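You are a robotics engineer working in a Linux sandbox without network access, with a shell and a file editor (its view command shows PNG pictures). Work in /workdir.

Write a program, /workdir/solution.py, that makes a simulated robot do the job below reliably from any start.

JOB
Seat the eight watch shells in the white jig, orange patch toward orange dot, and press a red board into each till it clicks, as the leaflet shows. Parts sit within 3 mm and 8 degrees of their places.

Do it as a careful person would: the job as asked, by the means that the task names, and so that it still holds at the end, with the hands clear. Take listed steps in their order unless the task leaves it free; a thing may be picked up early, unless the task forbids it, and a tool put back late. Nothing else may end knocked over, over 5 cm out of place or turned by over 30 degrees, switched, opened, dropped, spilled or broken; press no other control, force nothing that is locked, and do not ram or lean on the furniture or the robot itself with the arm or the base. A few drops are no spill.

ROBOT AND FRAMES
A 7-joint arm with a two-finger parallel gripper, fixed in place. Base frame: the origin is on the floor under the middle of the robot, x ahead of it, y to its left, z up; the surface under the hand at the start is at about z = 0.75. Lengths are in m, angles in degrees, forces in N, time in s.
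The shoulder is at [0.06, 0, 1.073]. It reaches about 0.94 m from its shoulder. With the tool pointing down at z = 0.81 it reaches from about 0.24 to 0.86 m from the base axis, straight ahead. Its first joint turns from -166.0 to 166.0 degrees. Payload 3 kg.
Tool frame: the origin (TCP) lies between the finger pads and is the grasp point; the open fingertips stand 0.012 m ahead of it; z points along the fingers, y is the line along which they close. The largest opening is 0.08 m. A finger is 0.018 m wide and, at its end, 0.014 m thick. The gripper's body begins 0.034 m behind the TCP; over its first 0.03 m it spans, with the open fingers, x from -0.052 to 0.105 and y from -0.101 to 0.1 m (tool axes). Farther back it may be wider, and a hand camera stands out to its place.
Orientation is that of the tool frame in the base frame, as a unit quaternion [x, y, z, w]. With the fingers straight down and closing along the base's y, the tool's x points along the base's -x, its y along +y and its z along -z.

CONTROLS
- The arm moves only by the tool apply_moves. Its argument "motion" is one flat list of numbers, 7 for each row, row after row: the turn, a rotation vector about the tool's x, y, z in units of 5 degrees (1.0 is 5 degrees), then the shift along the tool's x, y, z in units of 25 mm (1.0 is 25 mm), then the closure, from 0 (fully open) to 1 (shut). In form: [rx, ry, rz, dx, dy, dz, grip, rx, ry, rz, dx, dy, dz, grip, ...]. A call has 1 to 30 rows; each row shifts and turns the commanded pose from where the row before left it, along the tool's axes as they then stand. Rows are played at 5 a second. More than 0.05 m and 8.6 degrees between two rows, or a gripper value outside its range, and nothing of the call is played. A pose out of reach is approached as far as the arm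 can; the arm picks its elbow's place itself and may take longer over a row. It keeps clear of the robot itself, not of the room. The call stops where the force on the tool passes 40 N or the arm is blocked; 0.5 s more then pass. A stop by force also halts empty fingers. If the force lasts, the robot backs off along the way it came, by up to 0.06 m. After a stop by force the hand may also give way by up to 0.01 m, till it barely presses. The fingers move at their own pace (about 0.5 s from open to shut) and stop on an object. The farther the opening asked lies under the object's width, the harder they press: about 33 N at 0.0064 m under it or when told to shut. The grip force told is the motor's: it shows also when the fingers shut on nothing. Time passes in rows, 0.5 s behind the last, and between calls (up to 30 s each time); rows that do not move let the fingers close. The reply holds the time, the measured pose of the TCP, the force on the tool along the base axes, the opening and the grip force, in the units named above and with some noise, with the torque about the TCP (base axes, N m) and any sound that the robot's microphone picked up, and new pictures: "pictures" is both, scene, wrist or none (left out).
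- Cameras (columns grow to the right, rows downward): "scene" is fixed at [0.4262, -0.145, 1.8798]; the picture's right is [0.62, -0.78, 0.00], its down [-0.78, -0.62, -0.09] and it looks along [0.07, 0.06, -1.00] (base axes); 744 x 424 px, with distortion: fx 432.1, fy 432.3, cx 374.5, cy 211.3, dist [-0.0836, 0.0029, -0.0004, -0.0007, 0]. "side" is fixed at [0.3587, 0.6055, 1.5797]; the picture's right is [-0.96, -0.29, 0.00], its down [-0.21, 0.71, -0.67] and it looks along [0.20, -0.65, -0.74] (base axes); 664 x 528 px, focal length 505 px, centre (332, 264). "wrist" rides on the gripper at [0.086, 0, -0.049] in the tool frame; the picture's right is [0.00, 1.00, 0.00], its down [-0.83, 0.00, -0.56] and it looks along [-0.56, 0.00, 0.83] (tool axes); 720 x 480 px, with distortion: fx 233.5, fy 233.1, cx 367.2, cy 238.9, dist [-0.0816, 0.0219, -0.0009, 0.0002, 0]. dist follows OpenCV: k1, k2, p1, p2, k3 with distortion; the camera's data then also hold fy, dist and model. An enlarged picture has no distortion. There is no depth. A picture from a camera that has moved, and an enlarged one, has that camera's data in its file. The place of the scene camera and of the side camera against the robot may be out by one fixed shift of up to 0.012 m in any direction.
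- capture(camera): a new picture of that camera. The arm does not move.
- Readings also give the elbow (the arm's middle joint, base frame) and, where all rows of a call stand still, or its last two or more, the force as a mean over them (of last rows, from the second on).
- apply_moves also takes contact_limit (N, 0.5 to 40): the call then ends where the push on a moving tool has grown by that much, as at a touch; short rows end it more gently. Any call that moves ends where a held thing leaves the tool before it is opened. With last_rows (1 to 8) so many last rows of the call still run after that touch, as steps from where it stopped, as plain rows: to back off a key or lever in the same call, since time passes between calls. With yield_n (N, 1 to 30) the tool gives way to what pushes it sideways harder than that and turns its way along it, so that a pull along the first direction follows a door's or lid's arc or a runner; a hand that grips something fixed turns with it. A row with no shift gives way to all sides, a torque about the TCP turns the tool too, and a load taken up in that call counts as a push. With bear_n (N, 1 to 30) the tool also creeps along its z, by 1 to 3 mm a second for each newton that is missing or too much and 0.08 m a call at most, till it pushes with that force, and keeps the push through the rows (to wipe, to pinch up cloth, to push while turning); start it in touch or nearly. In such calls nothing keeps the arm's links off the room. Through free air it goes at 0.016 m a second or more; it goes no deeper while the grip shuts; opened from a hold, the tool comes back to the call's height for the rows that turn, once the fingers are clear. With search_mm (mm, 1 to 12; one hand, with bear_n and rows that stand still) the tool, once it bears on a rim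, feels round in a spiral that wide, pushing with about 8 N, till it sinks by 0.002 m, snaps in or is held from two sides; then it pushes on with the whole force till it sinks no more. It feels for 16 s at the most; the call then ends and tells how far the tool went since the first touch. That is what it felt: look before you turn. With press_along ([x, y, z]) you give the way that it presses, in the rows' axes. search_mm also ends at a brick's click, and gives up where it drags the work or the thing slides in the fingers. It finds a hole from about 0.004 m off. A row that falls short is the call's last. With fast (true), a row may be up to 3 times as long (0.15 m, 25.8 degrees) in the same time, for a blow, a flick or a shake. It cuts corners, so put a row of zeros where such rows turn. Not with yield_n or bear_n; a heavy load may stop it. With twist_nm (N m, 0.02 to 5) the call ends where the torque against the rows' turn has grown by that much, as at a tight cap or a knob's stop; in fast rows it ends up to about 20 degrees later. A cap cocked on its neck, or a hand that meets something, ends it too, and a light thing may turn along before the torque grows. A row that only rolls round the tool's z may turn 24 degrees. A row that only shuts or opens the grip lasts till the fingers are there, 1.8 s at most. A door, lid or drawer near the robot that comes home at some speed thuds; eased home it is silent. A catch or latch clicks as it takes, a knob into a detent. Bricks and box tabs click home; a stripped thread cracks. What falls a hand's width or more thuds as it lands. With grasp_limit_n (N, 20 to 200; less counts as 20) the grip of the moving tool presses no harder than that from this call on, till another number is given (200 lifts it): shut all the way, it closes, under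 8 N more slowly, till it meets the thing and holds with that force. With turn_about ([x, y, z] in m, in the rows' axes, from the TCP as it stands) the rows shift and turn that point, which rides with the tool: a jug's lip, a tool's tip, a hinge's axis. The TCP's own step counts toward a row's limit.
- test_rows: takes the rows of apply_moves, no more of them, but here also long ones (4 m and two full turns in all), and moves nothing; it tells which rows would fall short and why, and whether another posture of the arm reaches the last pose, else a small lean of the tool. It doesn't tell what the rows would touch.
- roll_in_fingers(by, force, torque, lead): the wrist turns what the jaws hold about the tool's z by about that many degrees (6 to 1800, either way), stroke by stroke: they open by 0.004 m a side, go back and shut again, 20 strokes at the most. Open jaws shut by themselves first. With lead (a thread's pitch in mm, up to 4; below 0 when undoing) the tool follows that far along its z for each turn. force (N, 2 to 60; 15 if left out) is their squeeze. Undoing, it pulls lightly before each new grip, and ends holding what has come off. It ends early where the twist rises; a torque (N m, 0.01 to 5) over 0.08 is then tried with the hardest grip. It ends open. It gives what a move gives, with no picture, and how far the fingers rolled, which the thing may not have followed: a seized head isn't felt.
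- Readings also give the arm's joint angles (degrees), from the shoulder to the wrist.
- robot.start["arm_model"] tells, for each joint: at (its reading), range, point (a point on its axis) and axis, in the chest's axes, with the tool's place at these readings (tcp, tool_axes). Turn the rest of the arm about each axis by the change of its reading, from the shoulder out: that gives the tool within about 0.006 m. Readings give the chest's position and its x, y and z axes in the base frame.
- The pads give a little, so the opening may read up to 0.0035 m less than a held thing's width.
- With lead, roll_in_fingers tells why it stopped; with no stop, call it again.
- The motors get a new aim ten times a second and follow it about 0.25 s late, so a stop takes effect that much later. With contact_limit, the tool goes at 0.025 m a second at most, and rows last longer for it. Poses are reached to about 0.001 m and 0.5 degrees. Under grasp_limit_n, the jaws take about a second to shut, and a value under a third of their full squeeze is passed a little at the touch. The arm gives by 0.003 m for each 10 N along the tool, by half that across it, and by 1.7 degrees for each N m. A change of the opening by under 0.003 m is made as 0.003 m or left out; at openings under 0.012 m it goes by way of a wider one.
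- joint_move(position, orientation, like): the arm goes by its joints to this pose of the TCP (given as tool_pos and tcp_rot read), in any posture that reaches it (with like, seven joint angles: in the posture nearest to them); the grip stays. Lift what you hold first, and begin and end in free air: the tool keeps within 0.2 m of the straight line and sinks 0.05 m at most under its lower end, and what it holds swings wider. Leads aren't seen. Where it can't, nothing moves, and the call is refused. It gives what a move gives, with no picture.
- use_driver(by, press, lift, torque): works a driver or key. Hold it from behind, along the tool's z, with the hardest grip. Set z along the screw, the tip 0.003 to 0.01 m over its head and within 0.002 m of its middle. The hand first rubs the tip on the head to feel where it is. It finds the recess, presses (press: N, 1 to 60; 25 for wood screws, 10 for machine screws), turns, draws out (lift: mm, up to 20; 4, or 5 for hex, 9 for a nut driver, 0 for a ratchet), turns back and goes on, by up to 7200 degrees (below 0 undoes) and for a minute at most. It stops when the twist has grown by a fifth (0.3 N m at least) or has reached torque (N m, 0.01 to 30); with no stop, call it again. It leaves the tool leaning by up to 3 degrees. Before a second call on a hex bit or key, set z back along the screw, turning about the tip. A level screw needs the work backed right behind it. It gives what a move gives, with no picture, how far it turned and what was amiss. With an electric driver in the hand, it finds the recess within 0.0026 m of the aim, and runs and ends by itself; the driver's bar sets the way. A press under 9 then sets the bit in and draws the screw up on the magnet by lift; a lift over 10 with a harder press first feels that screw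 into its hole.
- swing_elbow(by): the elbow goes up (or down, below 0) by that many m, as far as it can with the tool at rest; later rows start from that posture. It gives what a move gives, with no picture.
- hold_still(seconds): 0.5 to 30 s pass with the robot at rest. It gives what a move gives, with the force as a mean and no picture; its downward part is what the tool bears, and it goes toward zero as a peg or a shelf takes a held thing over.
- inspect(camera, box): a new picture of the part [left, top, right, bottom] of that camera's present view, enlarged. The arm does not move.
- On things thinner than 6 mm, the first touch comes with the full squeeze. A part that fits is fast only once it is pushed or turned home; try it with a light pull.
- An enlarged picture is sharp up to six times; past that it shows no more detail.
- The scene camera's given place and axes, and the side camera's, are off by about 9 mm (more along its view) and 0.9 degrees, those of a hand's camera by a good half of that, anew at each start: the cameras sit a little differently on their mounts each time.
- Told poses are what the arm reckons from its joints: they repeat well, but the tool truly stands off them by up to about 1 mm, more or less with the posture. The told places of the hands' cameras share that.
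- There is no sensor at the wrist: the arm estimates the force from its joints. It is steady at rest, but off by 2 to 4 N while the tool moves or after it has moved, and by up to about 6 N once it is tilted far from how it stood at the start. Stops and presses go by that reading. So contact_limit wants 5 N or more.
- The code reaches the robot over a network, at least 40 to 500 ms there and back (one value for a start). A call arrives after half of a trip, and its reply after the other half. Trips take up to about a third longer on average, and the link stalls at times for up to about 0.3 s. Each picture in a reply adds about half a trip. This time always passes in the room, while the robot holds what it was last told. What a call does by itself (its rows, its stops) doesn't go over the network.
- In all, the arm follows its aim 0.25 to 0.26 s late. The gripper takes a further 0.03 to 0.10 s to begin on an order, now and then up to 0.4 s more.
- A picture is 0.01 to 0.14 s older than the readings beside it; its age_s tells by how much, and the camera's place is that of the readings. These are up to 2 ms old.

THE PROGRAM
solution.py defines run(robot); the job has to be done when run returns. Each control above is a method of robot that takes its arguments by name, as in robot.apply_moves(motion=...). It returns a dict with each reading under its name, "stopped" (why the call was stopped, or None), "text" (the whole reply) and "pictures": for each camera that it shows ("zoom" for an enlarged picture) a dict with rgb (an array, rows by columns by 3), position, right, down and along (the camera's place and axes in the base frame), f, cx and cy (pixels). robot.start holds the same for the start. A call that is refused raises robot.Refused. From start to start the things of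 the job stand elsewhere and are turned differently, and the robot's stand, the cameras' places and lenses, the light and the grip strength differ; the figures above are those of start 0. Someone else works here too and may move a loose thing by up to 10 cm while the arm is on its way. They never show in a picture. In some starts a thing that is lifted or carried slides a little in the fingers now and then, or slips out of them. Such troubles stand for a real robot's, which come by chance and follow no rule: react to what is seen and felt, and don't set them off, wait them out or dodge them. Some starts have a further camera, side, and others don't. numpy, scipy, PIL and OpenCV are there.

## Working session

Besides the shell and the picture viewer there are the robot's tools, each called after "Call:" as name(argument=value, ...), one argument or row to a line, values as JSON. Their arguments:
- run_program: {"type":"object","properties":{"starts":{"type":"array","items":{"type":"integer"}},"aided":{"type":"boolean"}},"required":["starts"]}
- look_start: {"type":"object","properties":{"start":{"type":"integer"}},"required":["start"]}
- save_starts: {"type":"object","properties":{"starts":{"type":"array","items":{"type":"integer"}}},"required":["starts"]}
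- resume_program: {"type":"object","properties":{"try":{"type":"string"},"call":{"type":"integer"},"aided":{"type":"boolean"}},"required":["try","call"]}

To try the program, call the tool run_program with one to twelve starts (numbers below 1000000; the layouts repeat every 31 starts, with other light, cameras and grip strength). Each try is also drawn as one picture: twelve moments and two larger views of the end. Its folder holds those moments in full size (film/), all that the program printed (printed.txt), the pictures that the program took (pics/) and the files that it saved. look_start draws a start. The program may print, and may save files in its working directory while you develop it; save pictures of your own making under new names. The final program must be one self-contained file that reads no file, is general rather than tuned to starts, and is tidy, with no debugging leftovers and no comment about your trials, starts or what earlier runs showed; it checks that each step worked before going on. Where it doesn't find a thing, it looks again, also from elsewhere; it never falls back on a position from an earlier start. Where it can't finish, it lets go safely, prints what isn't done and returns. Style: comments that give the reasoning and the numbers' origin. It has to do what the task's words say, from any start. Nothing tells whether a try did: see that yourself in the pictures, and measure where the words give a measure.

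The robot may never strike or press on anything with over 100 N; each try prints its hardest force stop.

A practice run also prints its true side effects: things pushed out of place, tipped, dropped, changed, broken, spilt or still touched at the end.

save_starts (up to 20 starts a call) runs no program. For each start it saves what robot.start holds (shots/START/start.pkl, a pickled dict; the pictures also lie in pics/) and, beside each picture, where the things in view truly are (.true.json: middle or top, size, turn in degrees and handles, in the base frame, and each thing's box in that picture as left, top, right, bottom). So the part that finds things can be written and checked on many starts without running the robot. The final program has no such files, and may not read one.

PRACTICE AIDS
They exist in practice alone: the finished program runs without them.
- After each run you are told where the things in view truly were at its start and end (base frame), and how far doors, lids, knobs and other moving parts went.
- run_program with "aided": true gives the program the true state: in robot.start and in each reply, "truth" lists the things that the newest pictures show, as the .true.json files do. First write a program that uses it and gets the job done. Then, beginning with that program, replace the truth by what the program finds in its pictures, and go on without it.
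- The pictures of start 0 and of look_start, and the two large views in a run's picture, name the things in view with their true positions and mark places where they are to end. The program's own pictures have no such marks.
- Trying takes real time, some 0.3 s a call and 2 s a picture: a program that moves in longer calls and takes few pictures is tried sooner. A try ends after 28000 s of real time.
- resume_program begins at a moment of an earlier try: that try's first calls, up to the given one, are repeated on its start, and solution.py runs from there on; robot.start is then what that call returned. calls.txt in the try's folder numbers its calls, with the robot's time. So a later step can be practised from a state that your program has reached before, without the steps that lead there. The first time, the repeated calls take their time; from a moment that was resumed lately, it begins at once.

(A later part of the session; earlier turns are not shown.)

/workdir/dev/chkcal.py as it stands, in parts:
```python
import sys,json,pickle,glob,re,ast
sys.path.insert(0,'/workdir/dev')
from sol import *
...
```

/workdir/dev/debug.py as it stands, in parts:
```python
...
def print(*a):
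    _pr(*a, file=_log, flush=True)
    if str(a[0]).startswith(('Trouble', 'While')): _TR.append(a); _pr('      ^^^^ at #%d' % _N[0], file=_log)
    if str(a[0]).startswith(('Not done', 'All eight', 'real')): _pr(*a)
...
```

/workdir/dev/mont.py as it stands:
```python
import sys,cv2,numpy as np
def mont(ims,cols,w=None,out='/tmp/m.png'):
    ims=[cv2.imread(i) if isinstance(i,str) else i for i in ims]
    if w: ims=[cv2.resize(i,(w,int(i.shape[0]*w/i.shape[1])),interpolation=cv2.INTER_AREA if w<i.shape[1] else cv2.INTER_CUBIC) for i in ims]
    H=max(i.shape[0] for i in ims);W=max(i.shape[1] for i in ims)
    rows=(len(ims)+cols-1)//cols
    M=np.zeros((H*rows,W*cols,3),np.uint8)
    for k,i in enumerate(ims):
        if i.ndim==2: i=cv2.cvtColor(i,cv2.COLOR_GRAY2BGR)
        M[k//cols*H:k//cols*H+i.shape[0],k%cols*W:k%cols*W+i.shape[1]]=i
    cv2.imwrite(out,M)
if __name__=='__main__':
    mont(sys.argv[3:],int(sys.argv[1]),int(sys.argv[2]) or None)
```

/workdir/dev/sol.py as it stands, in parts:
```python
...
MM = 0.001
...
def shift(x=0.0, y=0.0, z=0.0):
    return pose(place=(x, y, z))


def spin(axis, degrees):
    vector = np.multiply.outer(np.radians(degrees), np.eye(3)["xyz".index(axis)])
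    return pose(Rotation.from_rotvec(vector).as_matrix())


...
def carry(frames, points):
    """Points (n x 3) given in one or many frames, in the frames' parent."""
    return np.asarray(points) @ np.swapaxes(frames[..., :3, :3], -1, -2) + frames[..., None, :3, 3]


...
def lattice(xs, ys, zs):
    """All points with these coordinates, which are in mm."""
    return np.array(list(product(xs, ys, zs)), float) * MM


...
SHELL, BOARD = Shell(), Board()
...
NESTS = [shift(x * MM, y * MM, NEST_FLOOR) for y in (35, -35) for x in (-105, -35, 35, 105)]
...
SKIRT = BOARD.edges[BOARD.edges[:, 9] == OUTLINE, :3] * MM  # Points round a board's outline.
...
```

```bash
cd /workdir && grep -n "Trouble\|fill >\|SURVEY" runs/058_start1000/log.txt | cut -c1-150 | head -60; awk 'NR>=150 && NR<=215' runs/058_start1000/log.txt | cut -c1-190
```

```text
10:  37.7 #19 fill > ======== shell 0
27: 128.6 #67    survey SURVEY blue ['[634.6 319.2 750. ] yaw 4.0 tilt 0.0', '[ 673.4 -291.7  750. ] yaw 2.4 tilt 0.0'] leaflet [[0.843, 0.23, 0.75], 
37:Trouble: the board isn't where it was let go.
39: 266.5 #139 fill > ======== shell 0
56: 339.0 #180    survey SURVEY blue ['[633.6 319.2 750. ] yaw 3.9 tilt 0.0', '[ 672.9 -290.9  750. ] yaw 2.4 tilt 0.0'] leaflet [[0.843, 0.233, 0.75]
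91: 466.5 #253 fill > ======== board 0
105: 508.3 #284 fill > ======== shell 1
120: 548.9 #316 fill > ======== shell 2
131: 576.7 #336 fill > ======== shell 3
142: 612.3 #361 fill > ======== shell 4
153: 639.9 #381 fill > ======== shell 5
156:Trouble: the fingers didn't get hold of the shell.
158: 654.3 #389 fill > ======== shell 5
174: 775.3 #440    survey SURVEY blue ['[634.9 320.3 750. ] yaw 4.0 tilt 0.0', '[ 673.8 -290.2  750. ] yaw 2.4 tilt 0.0'] leaflet [[0.84, 0.232, 0.75]
175:Trouble: no grip reaches the shell at [0.7  0.16 0.77].
177: 794.0 #441 fill > ======== shell 0
189: 894.3 #483    survey SURVEY blue ['[634.5 319.5 750. ] yaw 3.9 tilt 0.0', '[ 673.4 -290.7  750. ] yaw 2.4 tilt 0.0'] leaflet [[0.843, 0.229, 0.75
190:Trouble: no grip reaches the shell at [0.7  0.16 0.77].
192: 911.7 #484 fill > ======== shell 0
204:1017.3 #528    survey SURVEY blue ['[634.  318.8 750. ] yaw 3.9 tilt 0.0', '[ 672.9 -291.5  750. ] yaw 2.2 tilt 0.0'] leaflet [[0.843, 0.229, 0.75
205:Trouble: no grip reaches the shell at [0.7  0.16 0.77].
207:1035.0 #529 fill > ======== shell 0
220:1100.5 #563    survey SURVEY blue ['[634.7 320.2 750. ] yaw 4.1 tilt 0.0', '[ 673.4 -289.7  750. ] yaw 2.3 tilt 0.0'] leaflet [[0.842, 0.225, 0.75
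254:Trouble: the shell can't be held as it has to go in.
256:1203.0 #619 fill > ======== shell 0
268:1308.1 #662    survey SURVEY blue ['[634.7 319.7 750. ] yaw 3.8 tilt 0.0', '[ 673.6 -291.   750. ] yaw 2.4 tilt 0.0'] leaflet [[0.842, 0.225, 0.75
269:Trouble: no grip reaches the shell at [0.7  0.16 0.77].
271:1324.3 #663 fill > ======== shell 0
283:1429.0 #705    survey SURVEY blue ['[633.4 319.2 750. ] yaw 3.8 tilt 0.0', '[ 672.9 -291.2  750. ] yaw 2.3 tilt 0.0'] leaflet [[0.843, 0.226, 0.75
284:Trouble: no grip reaches the shell at [0.7  0.16 0.77].
286:1446.5 #706 fill > ======== shell 5
300:1551.8 #750    survey SURVEY blue ['[634.7 320.3 750. ] yaw 4.0 tilt 0.0', '[ 673.5 -290.1  750. ] yaw 2.4 tilt 0.0'] leaflet [[0.841, 0.228, 0.75
301:Trouble: no grip reaches the shell at [0.7  0.16 0.77].
303:1569.6 #751 fill > ======== shell 5
315:1670.4 #794    survey SURVEY blue ['[634.4 319.7 750. ] yaw 3.9 tilt 0.0', '[ 673.5 -294.8  750. ] yaw 2.4 tilt 0.0'] leaflet [[0.842, 0.226, 0.75
316:Trouble: no grip reaches the shell at [0.7  0.16 0.77].
318:1686.7 #795 fill > ======== shell 5
330:1791.9 #838    survey SURVEY blue ['[634.1 319.7 750. ] yaw 3.4 tilt 0.0', '[ 673.1 -291.4  750. ] yaw 2.2 tilt 0.0'] leaflet [[0.844, 0.227, 0.75
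331:Trouble: no grip reaches the shell at [0.7  0.17 0.75].
333:1808.8 #839 fill > ======== shell 5
349:1957.3 #899    survey SURVEY blue ['[634.8 320.5 750. ] yaw 3.8 tilt 0.0', '[ 673.5 -290.4  750. ] yaw 2.4 tilt 0.0'] leaflet [[0.842, 0.225, 0.75
350:Trouble: no grip reaches the shell at [0.7  0.16 0.77].
352:1974.0 #900 fill > ======== shell 6
365:2040.7 #934    survey SURVEY blue ['[634.4 319.7 750. ] yaw 3.9 tilt 0.0', '[ 673.2 -290.5  750. ] yaw 2.4 tilt 0.0'] leaflet [[0.843, 0.235, 0.75
376:2072.4 #955 fill > ======== shell 7
387:2108.4 #979 fill > ======== board 1
401:2150.8 #1011 fill > ======== board 2
415:2194.5 #1044 fill > ======== board 3
429:2234.5 #1075 fill > ======== board 4
443:2284.1 #1108 fill > ======== board 6
457:2333.3 #1140 fill > ======== board 7
 635.1 #377    look_again shell: [624.8 158.4 765.7] yaw -90.1 tilt 0.2 share 0.93 | vs guess [ 0.   0.  -0.4] yaw -0.0 tilt 0.2
 639.9 #381    look_again shell: [624.9 158.  766. ] yaw -90.1 tilt 0.4 share 0.96 | vs guess [0.4 0.1 0.2] yaw 0.0 tilt 0.3
 639.9 #381    note IN NEST 4 shell [ 0.2  0.2 -0. ] yaw -0.1 tilt 0.4
 639.9 #381 fill > ======== shell 5
 645.1 #384    look_again shell: [550.5 358.1 753.8] yaw -80.6 tilt 0.3 share 0.97 | vs guess [ 0.5 -0.1 -0.4] yaw -0.1 tilt 0.2
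 649.3 #386    feel left [0.8 0.6 0.3] F [2.4, 0.7, -1.6] 
Trouble: the fingers didn't get hold of the shell.
      ^^^^ at #388
 654.3 #389 fill > ======== shell 5
 680.8 #402    look_at board near [ 0.642 -0.263  0.756]: [ 642.6 -259.9  762.2] yaw 154.5 tilt 0.1 share 0.82
 684.0 #404    look_at board near [ 0.734 -0.161  0.756]: [ 736.5 -157.3  750.3] yaw -106.0 tilt 0.6 share 0.91
 687.2 #406    look_at board near [ 0.786 -0.029  0.756]: [788.8 -27.6 750.5] yaw -90.8 tilt 0.5 share 0.87
 691.4 #408    look_at board near [ 0.536 -0.133  0.756]: [ 532.1 -133.8  750. ] yaw 38.0 tilt 0.1 share 0.81
 695.2 #410    look_at board near [0.524 0.073 0.756]: [520.4  73.3 749.9] yaw -45.2 tilt 0.3 share 0.85
 700.6 #412    look_at board near [ 0.89  -0.283  0.756]: [ 895.5 -280.6  750.7] yaw 153.0 tilt 0.2 share 0.78
 705.0 #415    look_at board near [ 0.688 -0.411  0.756]: [ 692.2 -414.3  751.3] yaw 105.3 tilt 3.3 share 0.83
 716.5 #420    look_at shell near [ 0.695 -0.01   0.772]: [694.5  18.2 766.4] yaw -90.1 tilt 0.3 share 0.97
 716.5 #420    note IN NEST 2 shell [ 0.  -0.3  0.4] yaw -0.1 tilt 0.3
 748.6 #432    look_at shell near [0.691 0.188 0.772]: [696.8 163.1 765.9] yaw -90.0 tilt 179.1 share 0.84
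 766.4 #434    look_at shell near [0.623 0.188 0.772]: [625.1 158.3 766. ] yaw -90.1 tilt 0.3 share 0.98
 766.4 #434    note IN NEST 4 shell [-0.1  0.3 -0. ] yaw -0.1 tilt 0.3
 769.6 #436    look_at shell near [0.54  0.311 0.756]: [540.1 311.  754.1] yaw -81.1 tilt 0.2 share 0.99
 772.3 #438    look_at shell near [0.608 0.359 0.756]: [606.5 360.3 754. ] yaw 81.4 tilt 0.3 share 0.99
 775.3 #440    look_at shell near [0.72  0.365 0.756]: [718.6 364.5 753.8] yaw -89.4 tilt 0.4 share 0.99
 775.3 #440    survey SURVEY blue ['[634.9 320.3 750. ] yaw 4.0 tilt 0.0', '[ 673.8 -290.2  750. ] yaw 2.4 tilt 0.0'] leaflet [[0.84, 0.232, 0.75], [0.858, -0.198, 0.75]] parts Counter({'she
Trouble: no grip reaches the shell at [0.7  0.16 0.77].
      ^^^^ at #440
 794.0 #441 fill > ======== shell 0
 820.5 #454    look_at board near [ 0.642 -0.261  0.756]: [ 642.7 -260.3  761.9] yaw 154.6 tilt 0.1 share 0.83
 823.7 #456    look_at board near [ 0.734 -0.163  0.756]: [ 736.9 -157.3  749.9] yaw -106.1 tilt 0.4 share 0.88
 826.9 #458    look_at board near [ 0.786 -0.031  0.756]: [788.6 -27.9 750.6] yaw -90.8 tilt 0.7 share 0.85
 831.1 #460    look_at board near [ 0.888 -0.285  0.756]: [ 895.3 -280.3  751.4] yaw 153.0 tilt 0.0 share 0.79
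 834.5 #462    look_at board near [ 0.688 -0.411  0.756]: [ 692.2 -414.4  751.1] yaw 105.4 tilt 3.6 share 0.83
 839.1 #464    look_at board near [ 0.532 -0.131  0.756]: [ 532.1 -133.7  750. ] yaw 38.0 tilt 0.1 share 0.82
 842.9 #466    look_at board near [0.524 0.071 0.756]: [520.3  73.4 749.8] yaw -45.2 tilt 0.1 share 0.87
 869.9 #477    look_at shell near [0.687 0.188 0.772]: [697.2 163.2 765.5] yaw -90.0 tilt 178.3 share 0.83
 888.7 #479    look_at shell near [0.72  0.367 0.756]: [718.5 364.6 753.9] yaw -89.3 tilt 0.2 share 1.00
 891.6 #481    look_at shell near [0.608 0.359 0.756]: [606.3 360.8 754.1] yaw 81.4 tilt 0.2 share 1.00
 894.3 #483    look_at shell near [0.54  0.311 0.756]: [540.1 311.3 754. ] yaw -81.1 tilt 0.2 share 1.00
 894.3 #483    survey SURVEY blue ['[634.5 319.5 750. ] yaw 3.9 tilt 0.0', '[ 673.4 -290.7  750. ] yaw 2.4 tilt 0.0'] leaflet [[0.843, 0.229, 0.75], [0.86, -0.201, 0.75]] parts Counter({'boa
Trouble: no grip reaches the shell at [0.7  0.16 0.77].
      ^^^^ at #483
 911.7 #484 fill > ======== shell 0
 939.1 #498    look_at board near [ 0.642 -0.261  0.756]: [ 642.7 -260.1  762. ] yaw 154.6 tilt 0.3 share 0.83
 942.2 #500    look_at board near [ 0.732 -0.163  0.756]: [ 736.8 -157.2  750.2] yaw -106.0 tilt 0.6 share 0.88
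 945.4 #502    look_at board near [ 0.786 -0.031  0.756]: [788.7 -27.8 750.5] yaw -90.7 tilt 0.6 share 0.86
 950.5 #505    look_at board near [ 0.532 -0.129  0.756]: [ 532.  -133.7  749.8] yaw 38.0 tilt 0.3 share 0.81
 954.0 #507    look_at board near [0.522 0.071 0.756]: [520.5  73.5 749.8] yaw -45.3 tilt 0.1 share 0.86
 960.3 #509    look_at board near [ 0.688 -0.411  0.756]: [ 692.1 -414.5  751. ] yaw 105.3 tilt 3.6 share 0.83
 963.6 #511    look_at board near [ 0.888 -0.285  0.756]: [ 894.4 -280.4  752.4] yaw 152.8 tilt 0.5 share 0.80
 992.8 #522    look_at shell near [0.687 0.188 0.772]: [697.  163.  765.8] yaw -90.2 tilt 179.4 share 0.83
1011.6 #524    look_at shell near [0.72  0.367 0.756]: [718.6 364.5 754.2] yaw -89.4 tilt 0.2 share 0.99
1014.5 #526    look_at shell near [0.608 0.359 0.756]: [606.3 360.8 754.1] yaw 81.5 tilt 0.2 share 1.00
1017.3 #528    look_at shell near [0.542 0.311 0.756]: [540.2 311.5 754.1] yaw -81.1 tilt 0.1 share 1.00
1017.3 #528    survey SURVEY blue ['[634.  318.8 750. ] yaw 3.9 tilt 0.0', '[ 672.9 -291.5  750. ] yaw 2.2 tilt 0.0'] leaflet [[0.843, 0.229, 0.75], [0.859, -0.2, 0.75]] parts Counter({'boar
Trouble: no grip reaches the shell at [0.7  0.16 0.77].
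      ^^^^ at #528
1035.0 #529 fill > ======== shell 0
1061.3 #543    look_at board near [ 0.642 -0.263  0.756]: [ 642.9 -260.   762.2] yaw 154.5 tilt 0.1 share 0.83
1064.5 #545    look_at board near [ 0.734 -0.161  0.756]: [ 736.7 -157.3  750.3] yaw -106.0 tilt 0.5 share 0.89
1067.7 #547    look_at board near [ 0.786 -0.029  0.756]: [788.8 -27.6 750.5] yaw -90.8 tilt 0.4 share 0.87
1071.9 #549    look_at board near [ 0.536 -0.131  0.756]: [ 532.  -133.8  749.8] yaw 38.0 tilt 0.3 share 0.81
1075.7 #551    look_at board near [0.524 0.073 0.756]: [520.3  73.5 750. ] yaw -45.2 tilt 0.2 share 0.86
1081.1 #553    look_at board near [ 0.89  -0.283  0.756]: [ 894.9 -280.5  751.4] yaw 152.9 tilt 0.3 share 0.78
1084.5 #555    look_at board near [ 0.688 -0.411  0.756]: [ 692.  -414.4  751.2] yaw 105.4 tilt 3.4 share 0.83
1091.5 #557    look_at shell near [0.627 0.188 0.772]: [625.  158.4 765.8] yaw -90.2 tilt 0.4 share 0.99
```

```bash
cd /workdir && sed -n 10,110p runs/058_start1013/log.txt | cut -c1-250
```

```text
  38.1 #19 fill > ======== shell 0
  63.9 #31    look_at board near [ 0.495 -0.402  0.756]: [ 495.2 -397.9  750.3] yaw -113.3 tilt 0.4 share 0.88
  66.7 #33    look_at board near [ 0.505 -0.482  0.756]: [ 505.1 -487.1  751.5] yaw 58.8 tilt 3.6 share 0.80
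  70.2 #35    look_at board near [ 0.675 -0.474  0.756]: [ 678.2 -475.3  754.6] yaw 112.2 tilt 0.3 share 0.83
  74.0 #37    look_at board near [ 0.748 -0.268  0.756]: [ 746.9 -269.4  754.7] yaw 4.5 tilt 0.2 share 0.80
  77.5 #39    look_at board near [ 0.614 -0.174  0.756]: [ 614.1 -177.6  753.6] yaw 30.5 tilt 9.9 share 0.80
  80.8 #41    look_at board near [ 0.486 -0.17   0.756]: [ 487.8 -171.6  750.8] yaw 60.7 tilt 0.4 share 0.79
  85.0 #43    look_at board near [0.599 0.064 0.772]: [601.3  68.1 762. ] yaw -123.2 tilt 2.5 share 0.80
  88.8 #45    look_at board near [ 0.752 -0.068  0.756]: [759.8 -67.  750.4] yaw -168.4 tilt 0.3 share 0.82
  93.9 #47    look_at shell near [0.645 0.266 0.756]: [643.4 266.8 754.4] yaw -83.2 tilt 0.3 share 0.99
  96.5 #49    look_at shell near [0.589 0.268 0.756]: [587.5 269.7 754.6] yaw 90.9 tilt 0.3 share 0.99
  99.1 #51    look_at shell near [0.531 0.272 0.756]: [531.6 272.5 754.6] yaw -95.0 tilt 0.3 share 1.00
 101.7 #53    look_at shell near [0.475 0.274 0.756]: [475.8 275.5 754.4] yaw -92.4 tilt 0.3 share 0.99
 104.5 #55    look_at shell near [0.479 0.35  0.756]: [479.4 349.5 754.6] yaw -85.4 tilt 0.1 share 0.97
 107.0 #57    look_at shell near [0.537 0.346 0.756]: [535.2 346.6 754.4] yaw 76.5 tilt 0.1 share 1.00
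 109.7 #59    look_at shell near [0.593 0.344 0.756]: [591.4 343.6 754.6] yaw -103.6 tilt 0.1 share 0.99
 112.3 #61    look_at shell near [0.649 0.34  0.756]: [647.2 341.  754.4] yaw -94.3 tilt 0.1 share 0.99
 112.3 #61    survey SURVEY blue ['[558.8 301.5 750.2] yaw 178.9 tilt 0.0', '[ 651.6 -366.8  750.2] yaw 179.4 tilt 0.0'] leaflet [[0.815, 0.214, 0.75], [0.816, -0.216, 0.75]] parts Counter({'board': 8, 'shell': 8})
 120.2 #64    look_again board: [601.2  68.2 762.1] yaw -123.0 tilt 2.2 share 0.82 | vs guess [-0.  -0.2  0.2] yaw 0.2 tilt 0.3
 124.5 #66    feel left [ 0.9  0.  -0.3] F [1.1, 0.3, -0.7] 
@@  126.6 WEDGED [-66.2  -8.6  -0.1] yaw -33.1 tilt 2.2 n [-2.  1.] [[([-13.0, 13.0, 0.0], [0.0, 0.0, 0.0], 10)], [([-18.0, -0.0, -0.0], [0.0, 0.0, 33.0], 20), ([0.0, 0.0, 10.0], [0.0, -24.0, 0.0], 20), ([9.0, 0.0, 5.0], [0.0, 0.0, 0.0], 6)]]
@@  164.9 ease [-13.  13.   0.] [0. 0. 0.] calls 23 went [ 6.  11.2 -3.7] turn 1 w 3.8 grip 30.5
 166.7 #92    follow stopped=stopped in row 6: the force on the tool changed by as much as was asked; the commanded pose now lies on the row's line, as far along as the tool got heard=None F [0.7, 0.0, -1.4] at [0.5988, 0.0362, 0.7837] j [1.7, 30.4, 
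 166.7 #92    feel left [  0.7  -1.2 -11.4] F [0.7, 0.0, -1.4] stopped in row 6: the force on the tool changed by as much as was asked; the commanded pose now lies on the row's line, as far along as the tool got
 171.3 #96    look_again board: [610.   61.  762.8] yaw -121.5 tilt 5.3 share 0.81 | vs guess [ 0.4 -3.1  4.6] yaw 1.0 tilt 4.7
 174.6 #99    look_again board: [609.9  61.  762.9] yaw -121.4 tilt 5.2 share 0.80 | vs guess [ 0.  -0.1  0.1] yaw 0.1 tilt 0.2
 180.1 #102    feel left [0.5 0.1 0. ] F [1.0, 2.1, -2.0] 
@@  182.0 WEDGED [-59.    0.1   0.7] yaw -31.5 tilt 5.2 n [-4.  -3.3] [[([-17.0, 7.0, 0.0], [-0.0, -0.0, -6.0], 12)], [([-0.0, -0.0, -0.0], [0.0, 0.0, 31.0], 20), ([0.0, 0.0, 10.0], [21.0, 0.0, 0.0], 20), ([0.0, 9.0, 5.0], [0.0, 0.0, 0.0], 6)]]
@@  202.4 ease [-17.   7.   0.] [ 0.  0. -6.] calls 12 went [-10.9   5.4   0.7] turn 7 w 2.6 grip 30.8
 204.0 #117    follow stopped=stopped in row 5: the force on the tool changed by as much as was asked; the commanded pose now lies on the row's line, as far along as the tool got heard=None F [3.0, -0.1, -4.1] at [0.6013, 0.0469, 0.7887] j [4.7, 28.6
 204.0 #117    feel left [  0.3  -0.2 -11.5] F [3.0, -0.1, -4.1] stopped in row 5: the force on the tool changed by as much as was asked; the commanded pose now lies on the row's line, as far along as the tool got
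 208.7 #121    look_again board: [618.9  68.7 765.8] yaw -127.7 tilt 1.4 share 0.85 | vs guess [-0.8 -0.8  2.8] yaw 0.1 tilt 6.9
 212.0 #124    look_again board: [619.1  68.7 765.8] yaw -127.7 tilt 1.5 share 0.86 | vs guess [-0.2  0.2  0. ] yaw -0.0 tilt 0.1
 217.6 #127    feel left [-0.1  0.5  0.9] F [0.7, 1.2, -1.3] 
 221.3 #129    follow stopped=stopped in row 5: the force on the tool changed by as much as was asked; the commanded pose now lies on the row's line, as far along as the tool got heard=None F [-0.8, 0.1, -0.7] at [0.6025, 0.0453, 0.7906] j [1.5, 29.7
 221.3 #129    feel left [ -0.1   0.  -11.9] F [-0.8, 0.1, -0.7] stopped in row 5: the force on the tool changed by as much as was asked; the commanded pose now lies on the row's line, as far along as the tool got
 226.0 #133    look_again board: [619.2  68.7 765.7] yaw -128.0 tilt 0.5 share 0.84 | vs guess [-0.9  0.1 -0.1] yaw -0.0 tilt 1.0
 229.5 #136    look_again board: [619.2  68.9 765.6] yaw -127.9 tilt 0.7 share 0.87 | vs guess [-0.1 -0.1 -0.1] yaw 0.1 tilt 0.2
 235.0 #139    feel left [-0.1  0.3  0.1] F [1.6, 1.4, -1.1] 
 238.4 #141    follow stopped=stopped in row 5: the force on the tool changed by as much as was asked; the commanded pose now lies on the row's line, as far along as the tool got heard=None F [2.4, -1.2, -3.2] at [0.6025, 0.0452, 0.7901] j [1.3, 29.7
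 238.4 #141    feel left [  0.1   0.1 -11.7] F [2.4, -1.2, -3.2] stopped in row 5: the force on the tool changed by as much as was asked; the commanded pose now lies on the row's line, as far along as the tool got
 243.9 #146    look_again board: [618.9  68.9 765.6] yaw -128.0 tilt 0.9 share 0.83 | vs guess [-0.9 -0.5  0.1] yaw 0.0 tilt 0.2
 247.2 #149    look_again board: [619.3  68.8 765.5] yaw -127.8 tilt 0.8 share 0.85 | vs guess [-0.1  0.4 -0.1] yaw 0.2 tilt 0.3
 252.7 #152    feel left [-0.3 -0.1  0.5] F [3.2, -1.9, 0.3] 
 255.8 #154    follow stopped=stopped in row 5: the force on the tool changed by as much as was asked; the commanded pose now lies on the row's line, as far along as the tool got heard=None F [1.8, -1.9, -2.5] at [0.6026, 0.045, 0.7902] j [1.1, 29.6,
 255.8 #154    feel left [  0.1   0.1 -11.6] F [1.8, -1.9, -2.5] stopped in row 5: the force on the tool changed by as much as was asked; the commanded pose now lies on the row's line, as far along as the tool got
 260.3 #158    look_again board: [619.1  68.8 765.7] yaw -128.0 tilt 1.1 share 0.86 | vs guess [-0.9 -0.7  0. ] yaw 0.3 tilt 0.5
 263.7 #161    look_again board: [619.2  68.9 765.7] yaw -127.9 tilt 1.1 share 0.85 | vs guess [-0.1  0.   0. ] yaw 0.0 tilt 0.1
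 269.4 #164    feel left [-0.2  0.1  0.4] F [2.7, 1.2, -1.6] 
 272.5 #166    follow stopped=stopped in row 5: the force on the tool changed by as much as was asked; the commanded pose now lies on the row's line, as far along as the tool got heard=None F [0.2, -0.9, -1.8] at [0.6023, 0.0452, 0.7906] j [0.7, 29.8
 272.5 #166    feel left [  0.1   0.2 -11.7] F [0.2, -0.9, -1.8] stopped in row 5: the force on the tool changed by as much as was asked; the commanded pose now lies on the row's line, as far along as the tool got
 277.2 #170    look_again board: [619.   68.7 765.7] yaw -128.1 tilt 1.0 share 0.86 | vs guess [-0.9  0.2 -0.3] yaw -0.1 tilt 0.6
Trouble: the board at [0.62 0.07 0.77] is stuck.
      ^^^^ at #170
 278.8 #171 fill > ======== shell 2
 304.2 #184    look_at board near [ 0.495 -0.402  0.756]: [ 495.2 -397.9  750.5] yaw -113.4 tilt 0.1 share 0.85
 308.2 #187    look_at board near [ 0.505 -0.482  0.756]: [ 504.8 -487.2  751.7] yaw 58.7 tilt 3.5 share 0.81
 311.6 #189    look_at board near [ 0.675 -0.472  0.756]: [ 678.3 -475.4  754.4] yaw 112.2 tilt 0.1 share 0.83
 315.4 #191    look_at board near [ 0.75  -0.268  0.756]: [ 747.2 -269.5  754.6] yaw 4.5 tilt 0.2 share 0.79
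 318.9 #193    look_at board near [ 0.614 -0.174  0.756]: [ 614.3 -177.8  753.9] yaw 30.6 tilt 9.8 share 0.80
 322.1 #195    look_at board near [ 0.486 -0.166  0.756]: [ 487.9 -171.6  750.3] yaw 60.6 tilt 0.2 share 0.81
 326.4 #197    look_at board near [0.614 0.063 0.772]: [618.8  69.1 765.7] yaw -128.1 tilt 1.2 share 0.82
 330.0 #199    look_at board near [ 0.754 -0.068  0.756]: [760.  -66.9 750.1] yaw -168.3 tilt 0.2 share 0.81
 335.1 #201    look_at shell near [0.645 0.268 0.756]: [643.6 267.  754.5] yaw -83.2 tilt 0.3 share 0.99
 337.6 #203    look_at shell near [0.589 0.268 0.756]: [587.6 269.9 754.4] yaw 90.9 tilt 0.2 share 1.00
 340.2 #205    look_at shell near [0.533 0.272 0.756]: [531.5 272.7 754.4] yaw -95.0 tilt 0.1 share 0.98
 342.8 #207    look_at shell near [0.475 0.276 0.756]: [475.7 275.5 754.3] yaw -92.3 tilt 0.3 share 1.00
 345.4 #209    look_at shell near [0.479 0.35  0.756]: [479.7 349.4 754.3] yaw -85.5 tilt 0.2 share 0.99
 348.0 #211    look_at shell near [0.535 0.346 0.756]: [535.6 346.7 754.6] yaw 76.5 tilt 0.2 share 0.99
 350.5 #213    look_at shell near [0.593 0.344 0.756]: [591.2 343.6 754.3] yaw -103.5 tilt 0.2 share 0.99
 353.1 #215    look_at shell near [0.649 0.342 0.756]: [647.2 341.1 754.2] yaw -94.3 tilt 0.2 share 1.00
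 353.1 #215    survey SURVEY blue ['[558.4 301.1 750.2] yaw 178.9 tilt 0.0', '[ 651.9 -367.4  750.2] yaw 179.5 tilt 0.0'] leaflet [[0.816, 0.221, 0.75], [0.812, -0.209, 0.75]] parts Counter({'board': 8, 'shell': 8})
 361.9 #219    look_again shell: [535.3 346.5 754.5] yaw 76.5 tilt 0.2 share 0.98 | vs guess [-0.2  0.2 -0.2] yaw -0.0 tilt 0.1
 367.4 #222    feel left [-0.1 -0.1 -0.3] F [0.1, 2.9, -1.5] 
 370.6 #224    feel left [-0.2 -0.5 -0.4] F [1.9, -0.6, -3.3] 
 371.8 #225    pick held [ 0.   0.  14.2] yaw 0.0 tilt 0.0 w 32.2 joints [32.0, 31.5, 3.9, 118.6, -4.2, 29.7, -37.7]
 371.8 #226    look_again shell: [535.  345.7 787.7] yaw 76.6 tilt 0.3 share 0.94 | vs guess [-0.1 -0.1  0.3] yaw 0.0 tilt 0.2
 381.2 #230    find_seat vs nest [-0.1 -0.3  0.1] yaw -0.0 tilt 0.0[20.9, 30.5, -26.1, 118.2, 22.0, 36.2, 69.6]
 383.0 #232    look_again shell: [645.6 -32.7 778.9] yaw -90.2 tilt 0.6 share 0.88 | vs guess [ 0.1  0.5 -0.5] yaw 0.1 tilt 0.4
 389.3 #238    look_again shell: [644.6 -32.7 766.7] yaw -90.0 tilt 0.3 share 0.96 | vs guess [-0.1  0.1  0.1] yaw 0.0 tilt 0.4
 394.1 #242    look_again shell: [644.7 -32.9 766.4] yaw -90.1 tilt 0.2 share 0.95 | vs guess [ 0.2  0.  -0.3] yaw -0.1 tilt 0.4
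 394.1 #242    note IN NEST 2 shell [-0.  -0.3  0.2] yaw -0.2 tilt 0.2
 394.1 #242 fill > ======== shell 3
 402.5 #245    look_again shell: [479.  349.3 754. ] yaw -85.4 tilt 0.1 share 0.99 | vs guess [ 0.  -0.7 -0.3] yaw 0.1 tilt 0.3
 406.8 #247    feel left [ 0.3 -0.2 -0.4] F [2.1, 0.8, -1.1] 
 410.2 #249    feel left [0.3 0.  0.1] F [-0.2, -0.9, -2.3] 
 411.4 #250    pick held [ 0.   0.  14.2] yaw 180.0 tilt 0.0 w 32.2 joints [24.0, 27.9, 14.3, 126.9, -14.0, 26.6, -45.3]
 411.4 #251    look_again shell: [479.7 348.8 786.9] yaw -85.5 tilt 0.1 share 0.93 | vs guess [ 0.4 -0.2  0.5] yaw -0.1 tilt 0.6
 417.1 #253    find_seat vs nest [0. 0. 0.] yaw -0.0 tilt 0.0[-15.3, 28.2, 7.4, 117.8, -5.5, 35.0, -94.5]
 418.9 #255    look_again shell: [ 645.  -103.1  779. ] yaw -89.7 tilt 0.4 share 0.87 | vs guess [0.  0.2 0.1] yaw 0.2 tilt 0.3
 421.5 #258    look_again shell: [ 645.  -103.   766.5] yaw -89.6 tilt 0.2 share 0.87 | vs guess [-0.2 -0.4 -0.2] yaw -0.0 tilt 0.2
 426.3 #262    look_again shell: [ 644.8 -102.9  766.3] yaw -89.8 tilt 0.2 share 0.99 | vs guess [-0.1 -0.1 -0.2] yaw -0.2 tilt 0.3
 426.3 #262    note IN NEST 3 shell [-0.1 -0.3  0.1] yaw 0.1 tilt 0.2
 426.3 #262 fill > ======== shell 4
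 433.0 #265    look_again shell: [531.  272.5 754.3] yaw -95.0 tilt 0.1 share 0.99 | vs guess [ 0.3 -0.4 -0.1] yaw 0.0 tilt 0.2
 437.2 #267    feel left [ 0.1 -0.2 -0.2] F [0.9, 0.4, -1.6] 
 440.4 #269    feel left [-0.7 -0.2  0.1] F [1.3, 0.8, -1.3] 
 441.6 #270    pick held [ 0.   0.  14.2] yaw 180.0 tilt 0.0 w 32.2 joints [16.3, 27.2, 12.5, 127.8, -12.8, 25.9, -46.1]
 441.6 #271    look_again shell: [530.1 272.4 787.1] yaw -94.8 tilt 0.2 share 0.97 | vs guess [-0.  -0.3  0.1] yaw 0.2 tilt 0.3
 444.9 #273    find_seat vs nest [-0.2  0.4  0.1] yaw -0.0 tilt 0.0[-0.7, 20.9, 13.8, 131.3, -9.3, 28.4, -69.7]
 446.7 #275    look_again shell: [575.4 107.6 779.2] yaw -90.0 tilt 0.3 share 0.90 | vs guess [-0.1  0.2  0. ] yaw -0.2 tilt 0.0
```

```bash
cd /workdir && cat > dev/plotwedge.py <<'E'
import sys,json,pickle,glob
sys.path.insert(0,'/workdir/dev')
from sol import *
from mont import mont
def draw(frames,c,title=''):
    im=np.full((600,600,3),255,np.uint8); k=7000
    P=lambda p: np.int32(np.c_[300+(p[:,0]-c[0])*k,300-(p[:,1]-c[1])*k])
    def box(f,x,y,l,w,col): cv2.fillConvexPoly(im,P(carry(f,lattice((x-l/2,x+l/2),(y-w/2,y+w/2),[0]))[[0,1,3,2]]),col)
    for n in NESTS:
        box(n,0,0,45.6,39.6,(220,220,220))
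        for x,y in product((-1,1),repeat=2): box(n,18.2*x,18.2*y,8.5,2.5,(150,150,150)); box(n,21.2*x,15*y,2.5,9,(150,150,150))
    for f,col in zip(frames,((0,0,255),(0,160,0),(255,0,0),(0,128,255))):
        cv2.polylines(im,[P(carry(f,SKIRT))],True,col,1)
        cv2.circle(im,tuple(int(v) for v in P(carry(f,[BOARD.motor]))[0]),28,col,1)
        cv2.polylines(im,[P(carry(f@BOARD.battery,lattice([0],(-8,8),(-9,9)))[[0,1,3,2]])],True,col,1)
    cv2.putText(im,title,(5,20),0,0.6,(0,0,0)); return im
if __name__=='__main__':
    F=lambda x,y,a: shift(x*MM,y*MM)@spin('z',a)
    ims=[draw([F(-66.2,-8.6,-33.1),F(-59,0.1,-31.5),F(-66.7,9.1,-38)],(-0.065,0))]
    zs=sorted(glob.glob('runs/058_start1013/pics/*_zoom.png'),key=lambda p:int(p.split('/')[-1].split('_')[0]))
    print([z.split('/')[-1] for z in zs[14:36]])
    ims+=[cv2.resize(cv2.imread(zs[i]),(900,600))[:,150:750] for i in (16,18,20,22,34)]
    mont(ims,3,600)
E
python3 dev/plotwedge.py; grep -l "WEDGED" runs/*/log.txt | while read f; do echo $f $(grep -c WEDGED $f) $(grep -c stuck $f) $(grep -m1 WEDGED $f | cut -c1-70); done
```

```text
['074_zoom.png', '077_zoom.png', '081_zoom.png', '119_zoom.png', '122_zoom.png', '147_zoom.png', '151_zoom.png', '161_zoom.png', '164_zoom.png', '175_zoom.png', '178_zoom.png', '188_zoom.png', '192_zoom.png', '202_zoom.png', '217_zoom.png', '221_zoom.png', '223_zoom.png', '225_zoom.png', '227_zoom.png', '229_zoom.png', '232_zoom.png', '234_zoom.png']
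runs/026_start2/log.txt 2 0 @@ 78.7 WEDGED [71.3 20.9 -0.1] yaw -113.0 tilt 4.0 n [ 3.1 -2.6] [[
runs/026_start3/log.txt 1 0 @@ 82.7 WEDGED [69.8 61.6 0.3] yaw -170.0 tilt 4.7 n [ 2.7 -3.9] [[
runs/026_start8/log.txt 2 0 @@ 83.2 WEDGED [140.1 24.5 -0.1] yaw 96.6 tilt 1.4 n [-1.3 0.2] [
runs/027_start12/log.txt 8 1 @@ 137.4 WEDGED [ 69.1 -15.1 -0.1] yaw -79.0 tilt 3.5 n [3.1 1.4] [[
runs/027_start2/log.txt 2 0 @@ 136.8 WEDGED [71.7 20.6 -0.6] yaw -113.0 tilt 4.2 n [ 2.8 -3.1] [[
runs/027_start3/log.txt 1 0 @@ 132.9 WEDGED [69.7 61.9 0.2] yaw -170.0 tilt 4.5 n [ 2.5 -3.7] [[
runs/027_start33/log.txt 2 0 @@ 124.7 WEDGED [71.1 20.5 -0.4] yaw -113.1 tilt 4.0 n [ 3.4 -2. ] [[
runs/027_start39/log.txt 2 0 @@ 162.2 WEDGED [ 66.5 -31.9 0.4] yaw 85.9 tilt 5.3 n [-5.3 -0.1] [
runs/027_start8/log.txt 2 0 @@ 131.9 WEDGED [140.2 24.3 -0.1] yaw 96.6 tilt 1.4 n [-1.4 -0. ] [
runs/041_start353/log.txt 8 1 @@ 126.5 WEDGED [ 69.1 -14.9 -0.6] yaw -78.7 tilt 3.7 n [3.4 1.3] [[
runs/041_start367/log.txt 1 0 @@ 201.5 WEDGED [-0.7 -6.6 -0.6] yaw -93.6 tilt 1.5 n [-1.3 -0.6] [[(
runs/042_start367/log.txt 1 0 @@ 202.1 WEDGED [-0.7 -6.8 -0.5] yaw -93.7 tilt 1.7 n [-1.6 -0.5] [[(
runs/044_start2/log.txt 4 0 @@ 136.2 WEDGED [70.9 20.2 0. ] yaw -113.2 tilt 3.1 n [ 2.6 -1.8] [[
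runs/045_start2/log.txt 3 0 @@ 133.6 WEDGED [70.7 20.2 -0.3] yaw -113.2 tilt 3.0 n [ 2.4 -1.7] [[
runs/045_start3/log.txt 1 0 @@ 126.2 WEDGED [69.2 62. 0.4] yaw -169.8 tilt 4.6 n [ 2.8 -3.7] [[
runs/046_start6/log.txt 1 0 @@ 195.9 WEDGED [145.2 32.6 -0.2] yaw -30.0 tilt 1.1 n [-1.1 -0.1]
runs/046_start8/log.txt 2 0 @@ 166.3 WEDGED [ 66.8 -30.9 0.1] yaw 86.1 tilt 5.4 n [-5.4 0.3] [
runs/048_start420/log.txt 1 0 @@ 141.7 WEDGED [ 54.5 -67.7 -0.3] yaw -46.7 tilt 1.5 n [0.3 1.4] [[
runs/055_start426/log.txt 1 0 @@ 167.1 WEDGED [ 83. -71.8 -0.1] yaw -46.0 tilt 0.4 n [0.4 0.1] [[
runs/055_start429/log.txt 1 0 @@ 189.6 WEDGED [-0.3 -6.9 -0.1] yaw -93.6 tilt 1.3 n [-1.2 -0.6] [[(
runs/055_start430/log.txt 1 0 @@ 229.5 WEDGED [14.2 60. -0.7] yaw 179.8 tilt 0.5 n [-0.1 -0.5] [[(
runs/055_start436/log.txt 2 0 @@ 139.1 WEDGED [70.6 20.4 -0.2] yaw -113.2 tilt 3.8 n [ 3. -2.2] [[
runs/058_start1000/log.txt 3 0 @@ 144.6 WEDGED [ 66.6 -31.3 0. ] yaw 86.1 tilt 5.4 n [-5.3 0.2] [
runs/058_start1013/log.txt 2 1 @@ 126.6 WEDGED [-66.2 -8.6 -0.1] yaw -33.1 tilt 2.2 n [-2. 1.] [[
runs/058_start1026/log.txt 1 0 @@ 125.8 WEDGED [69.3 62.1 0. ] yaw -170.0 tilt 4.6 n [ 2.5 -3.8] [[
runs/058_start1029/log.txt 1 0 @@ 204.9 WEDGED [144.5 33.5 -0.3] yaw -29.8 tilt 0.7 n [-0.7 -0. ]
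```

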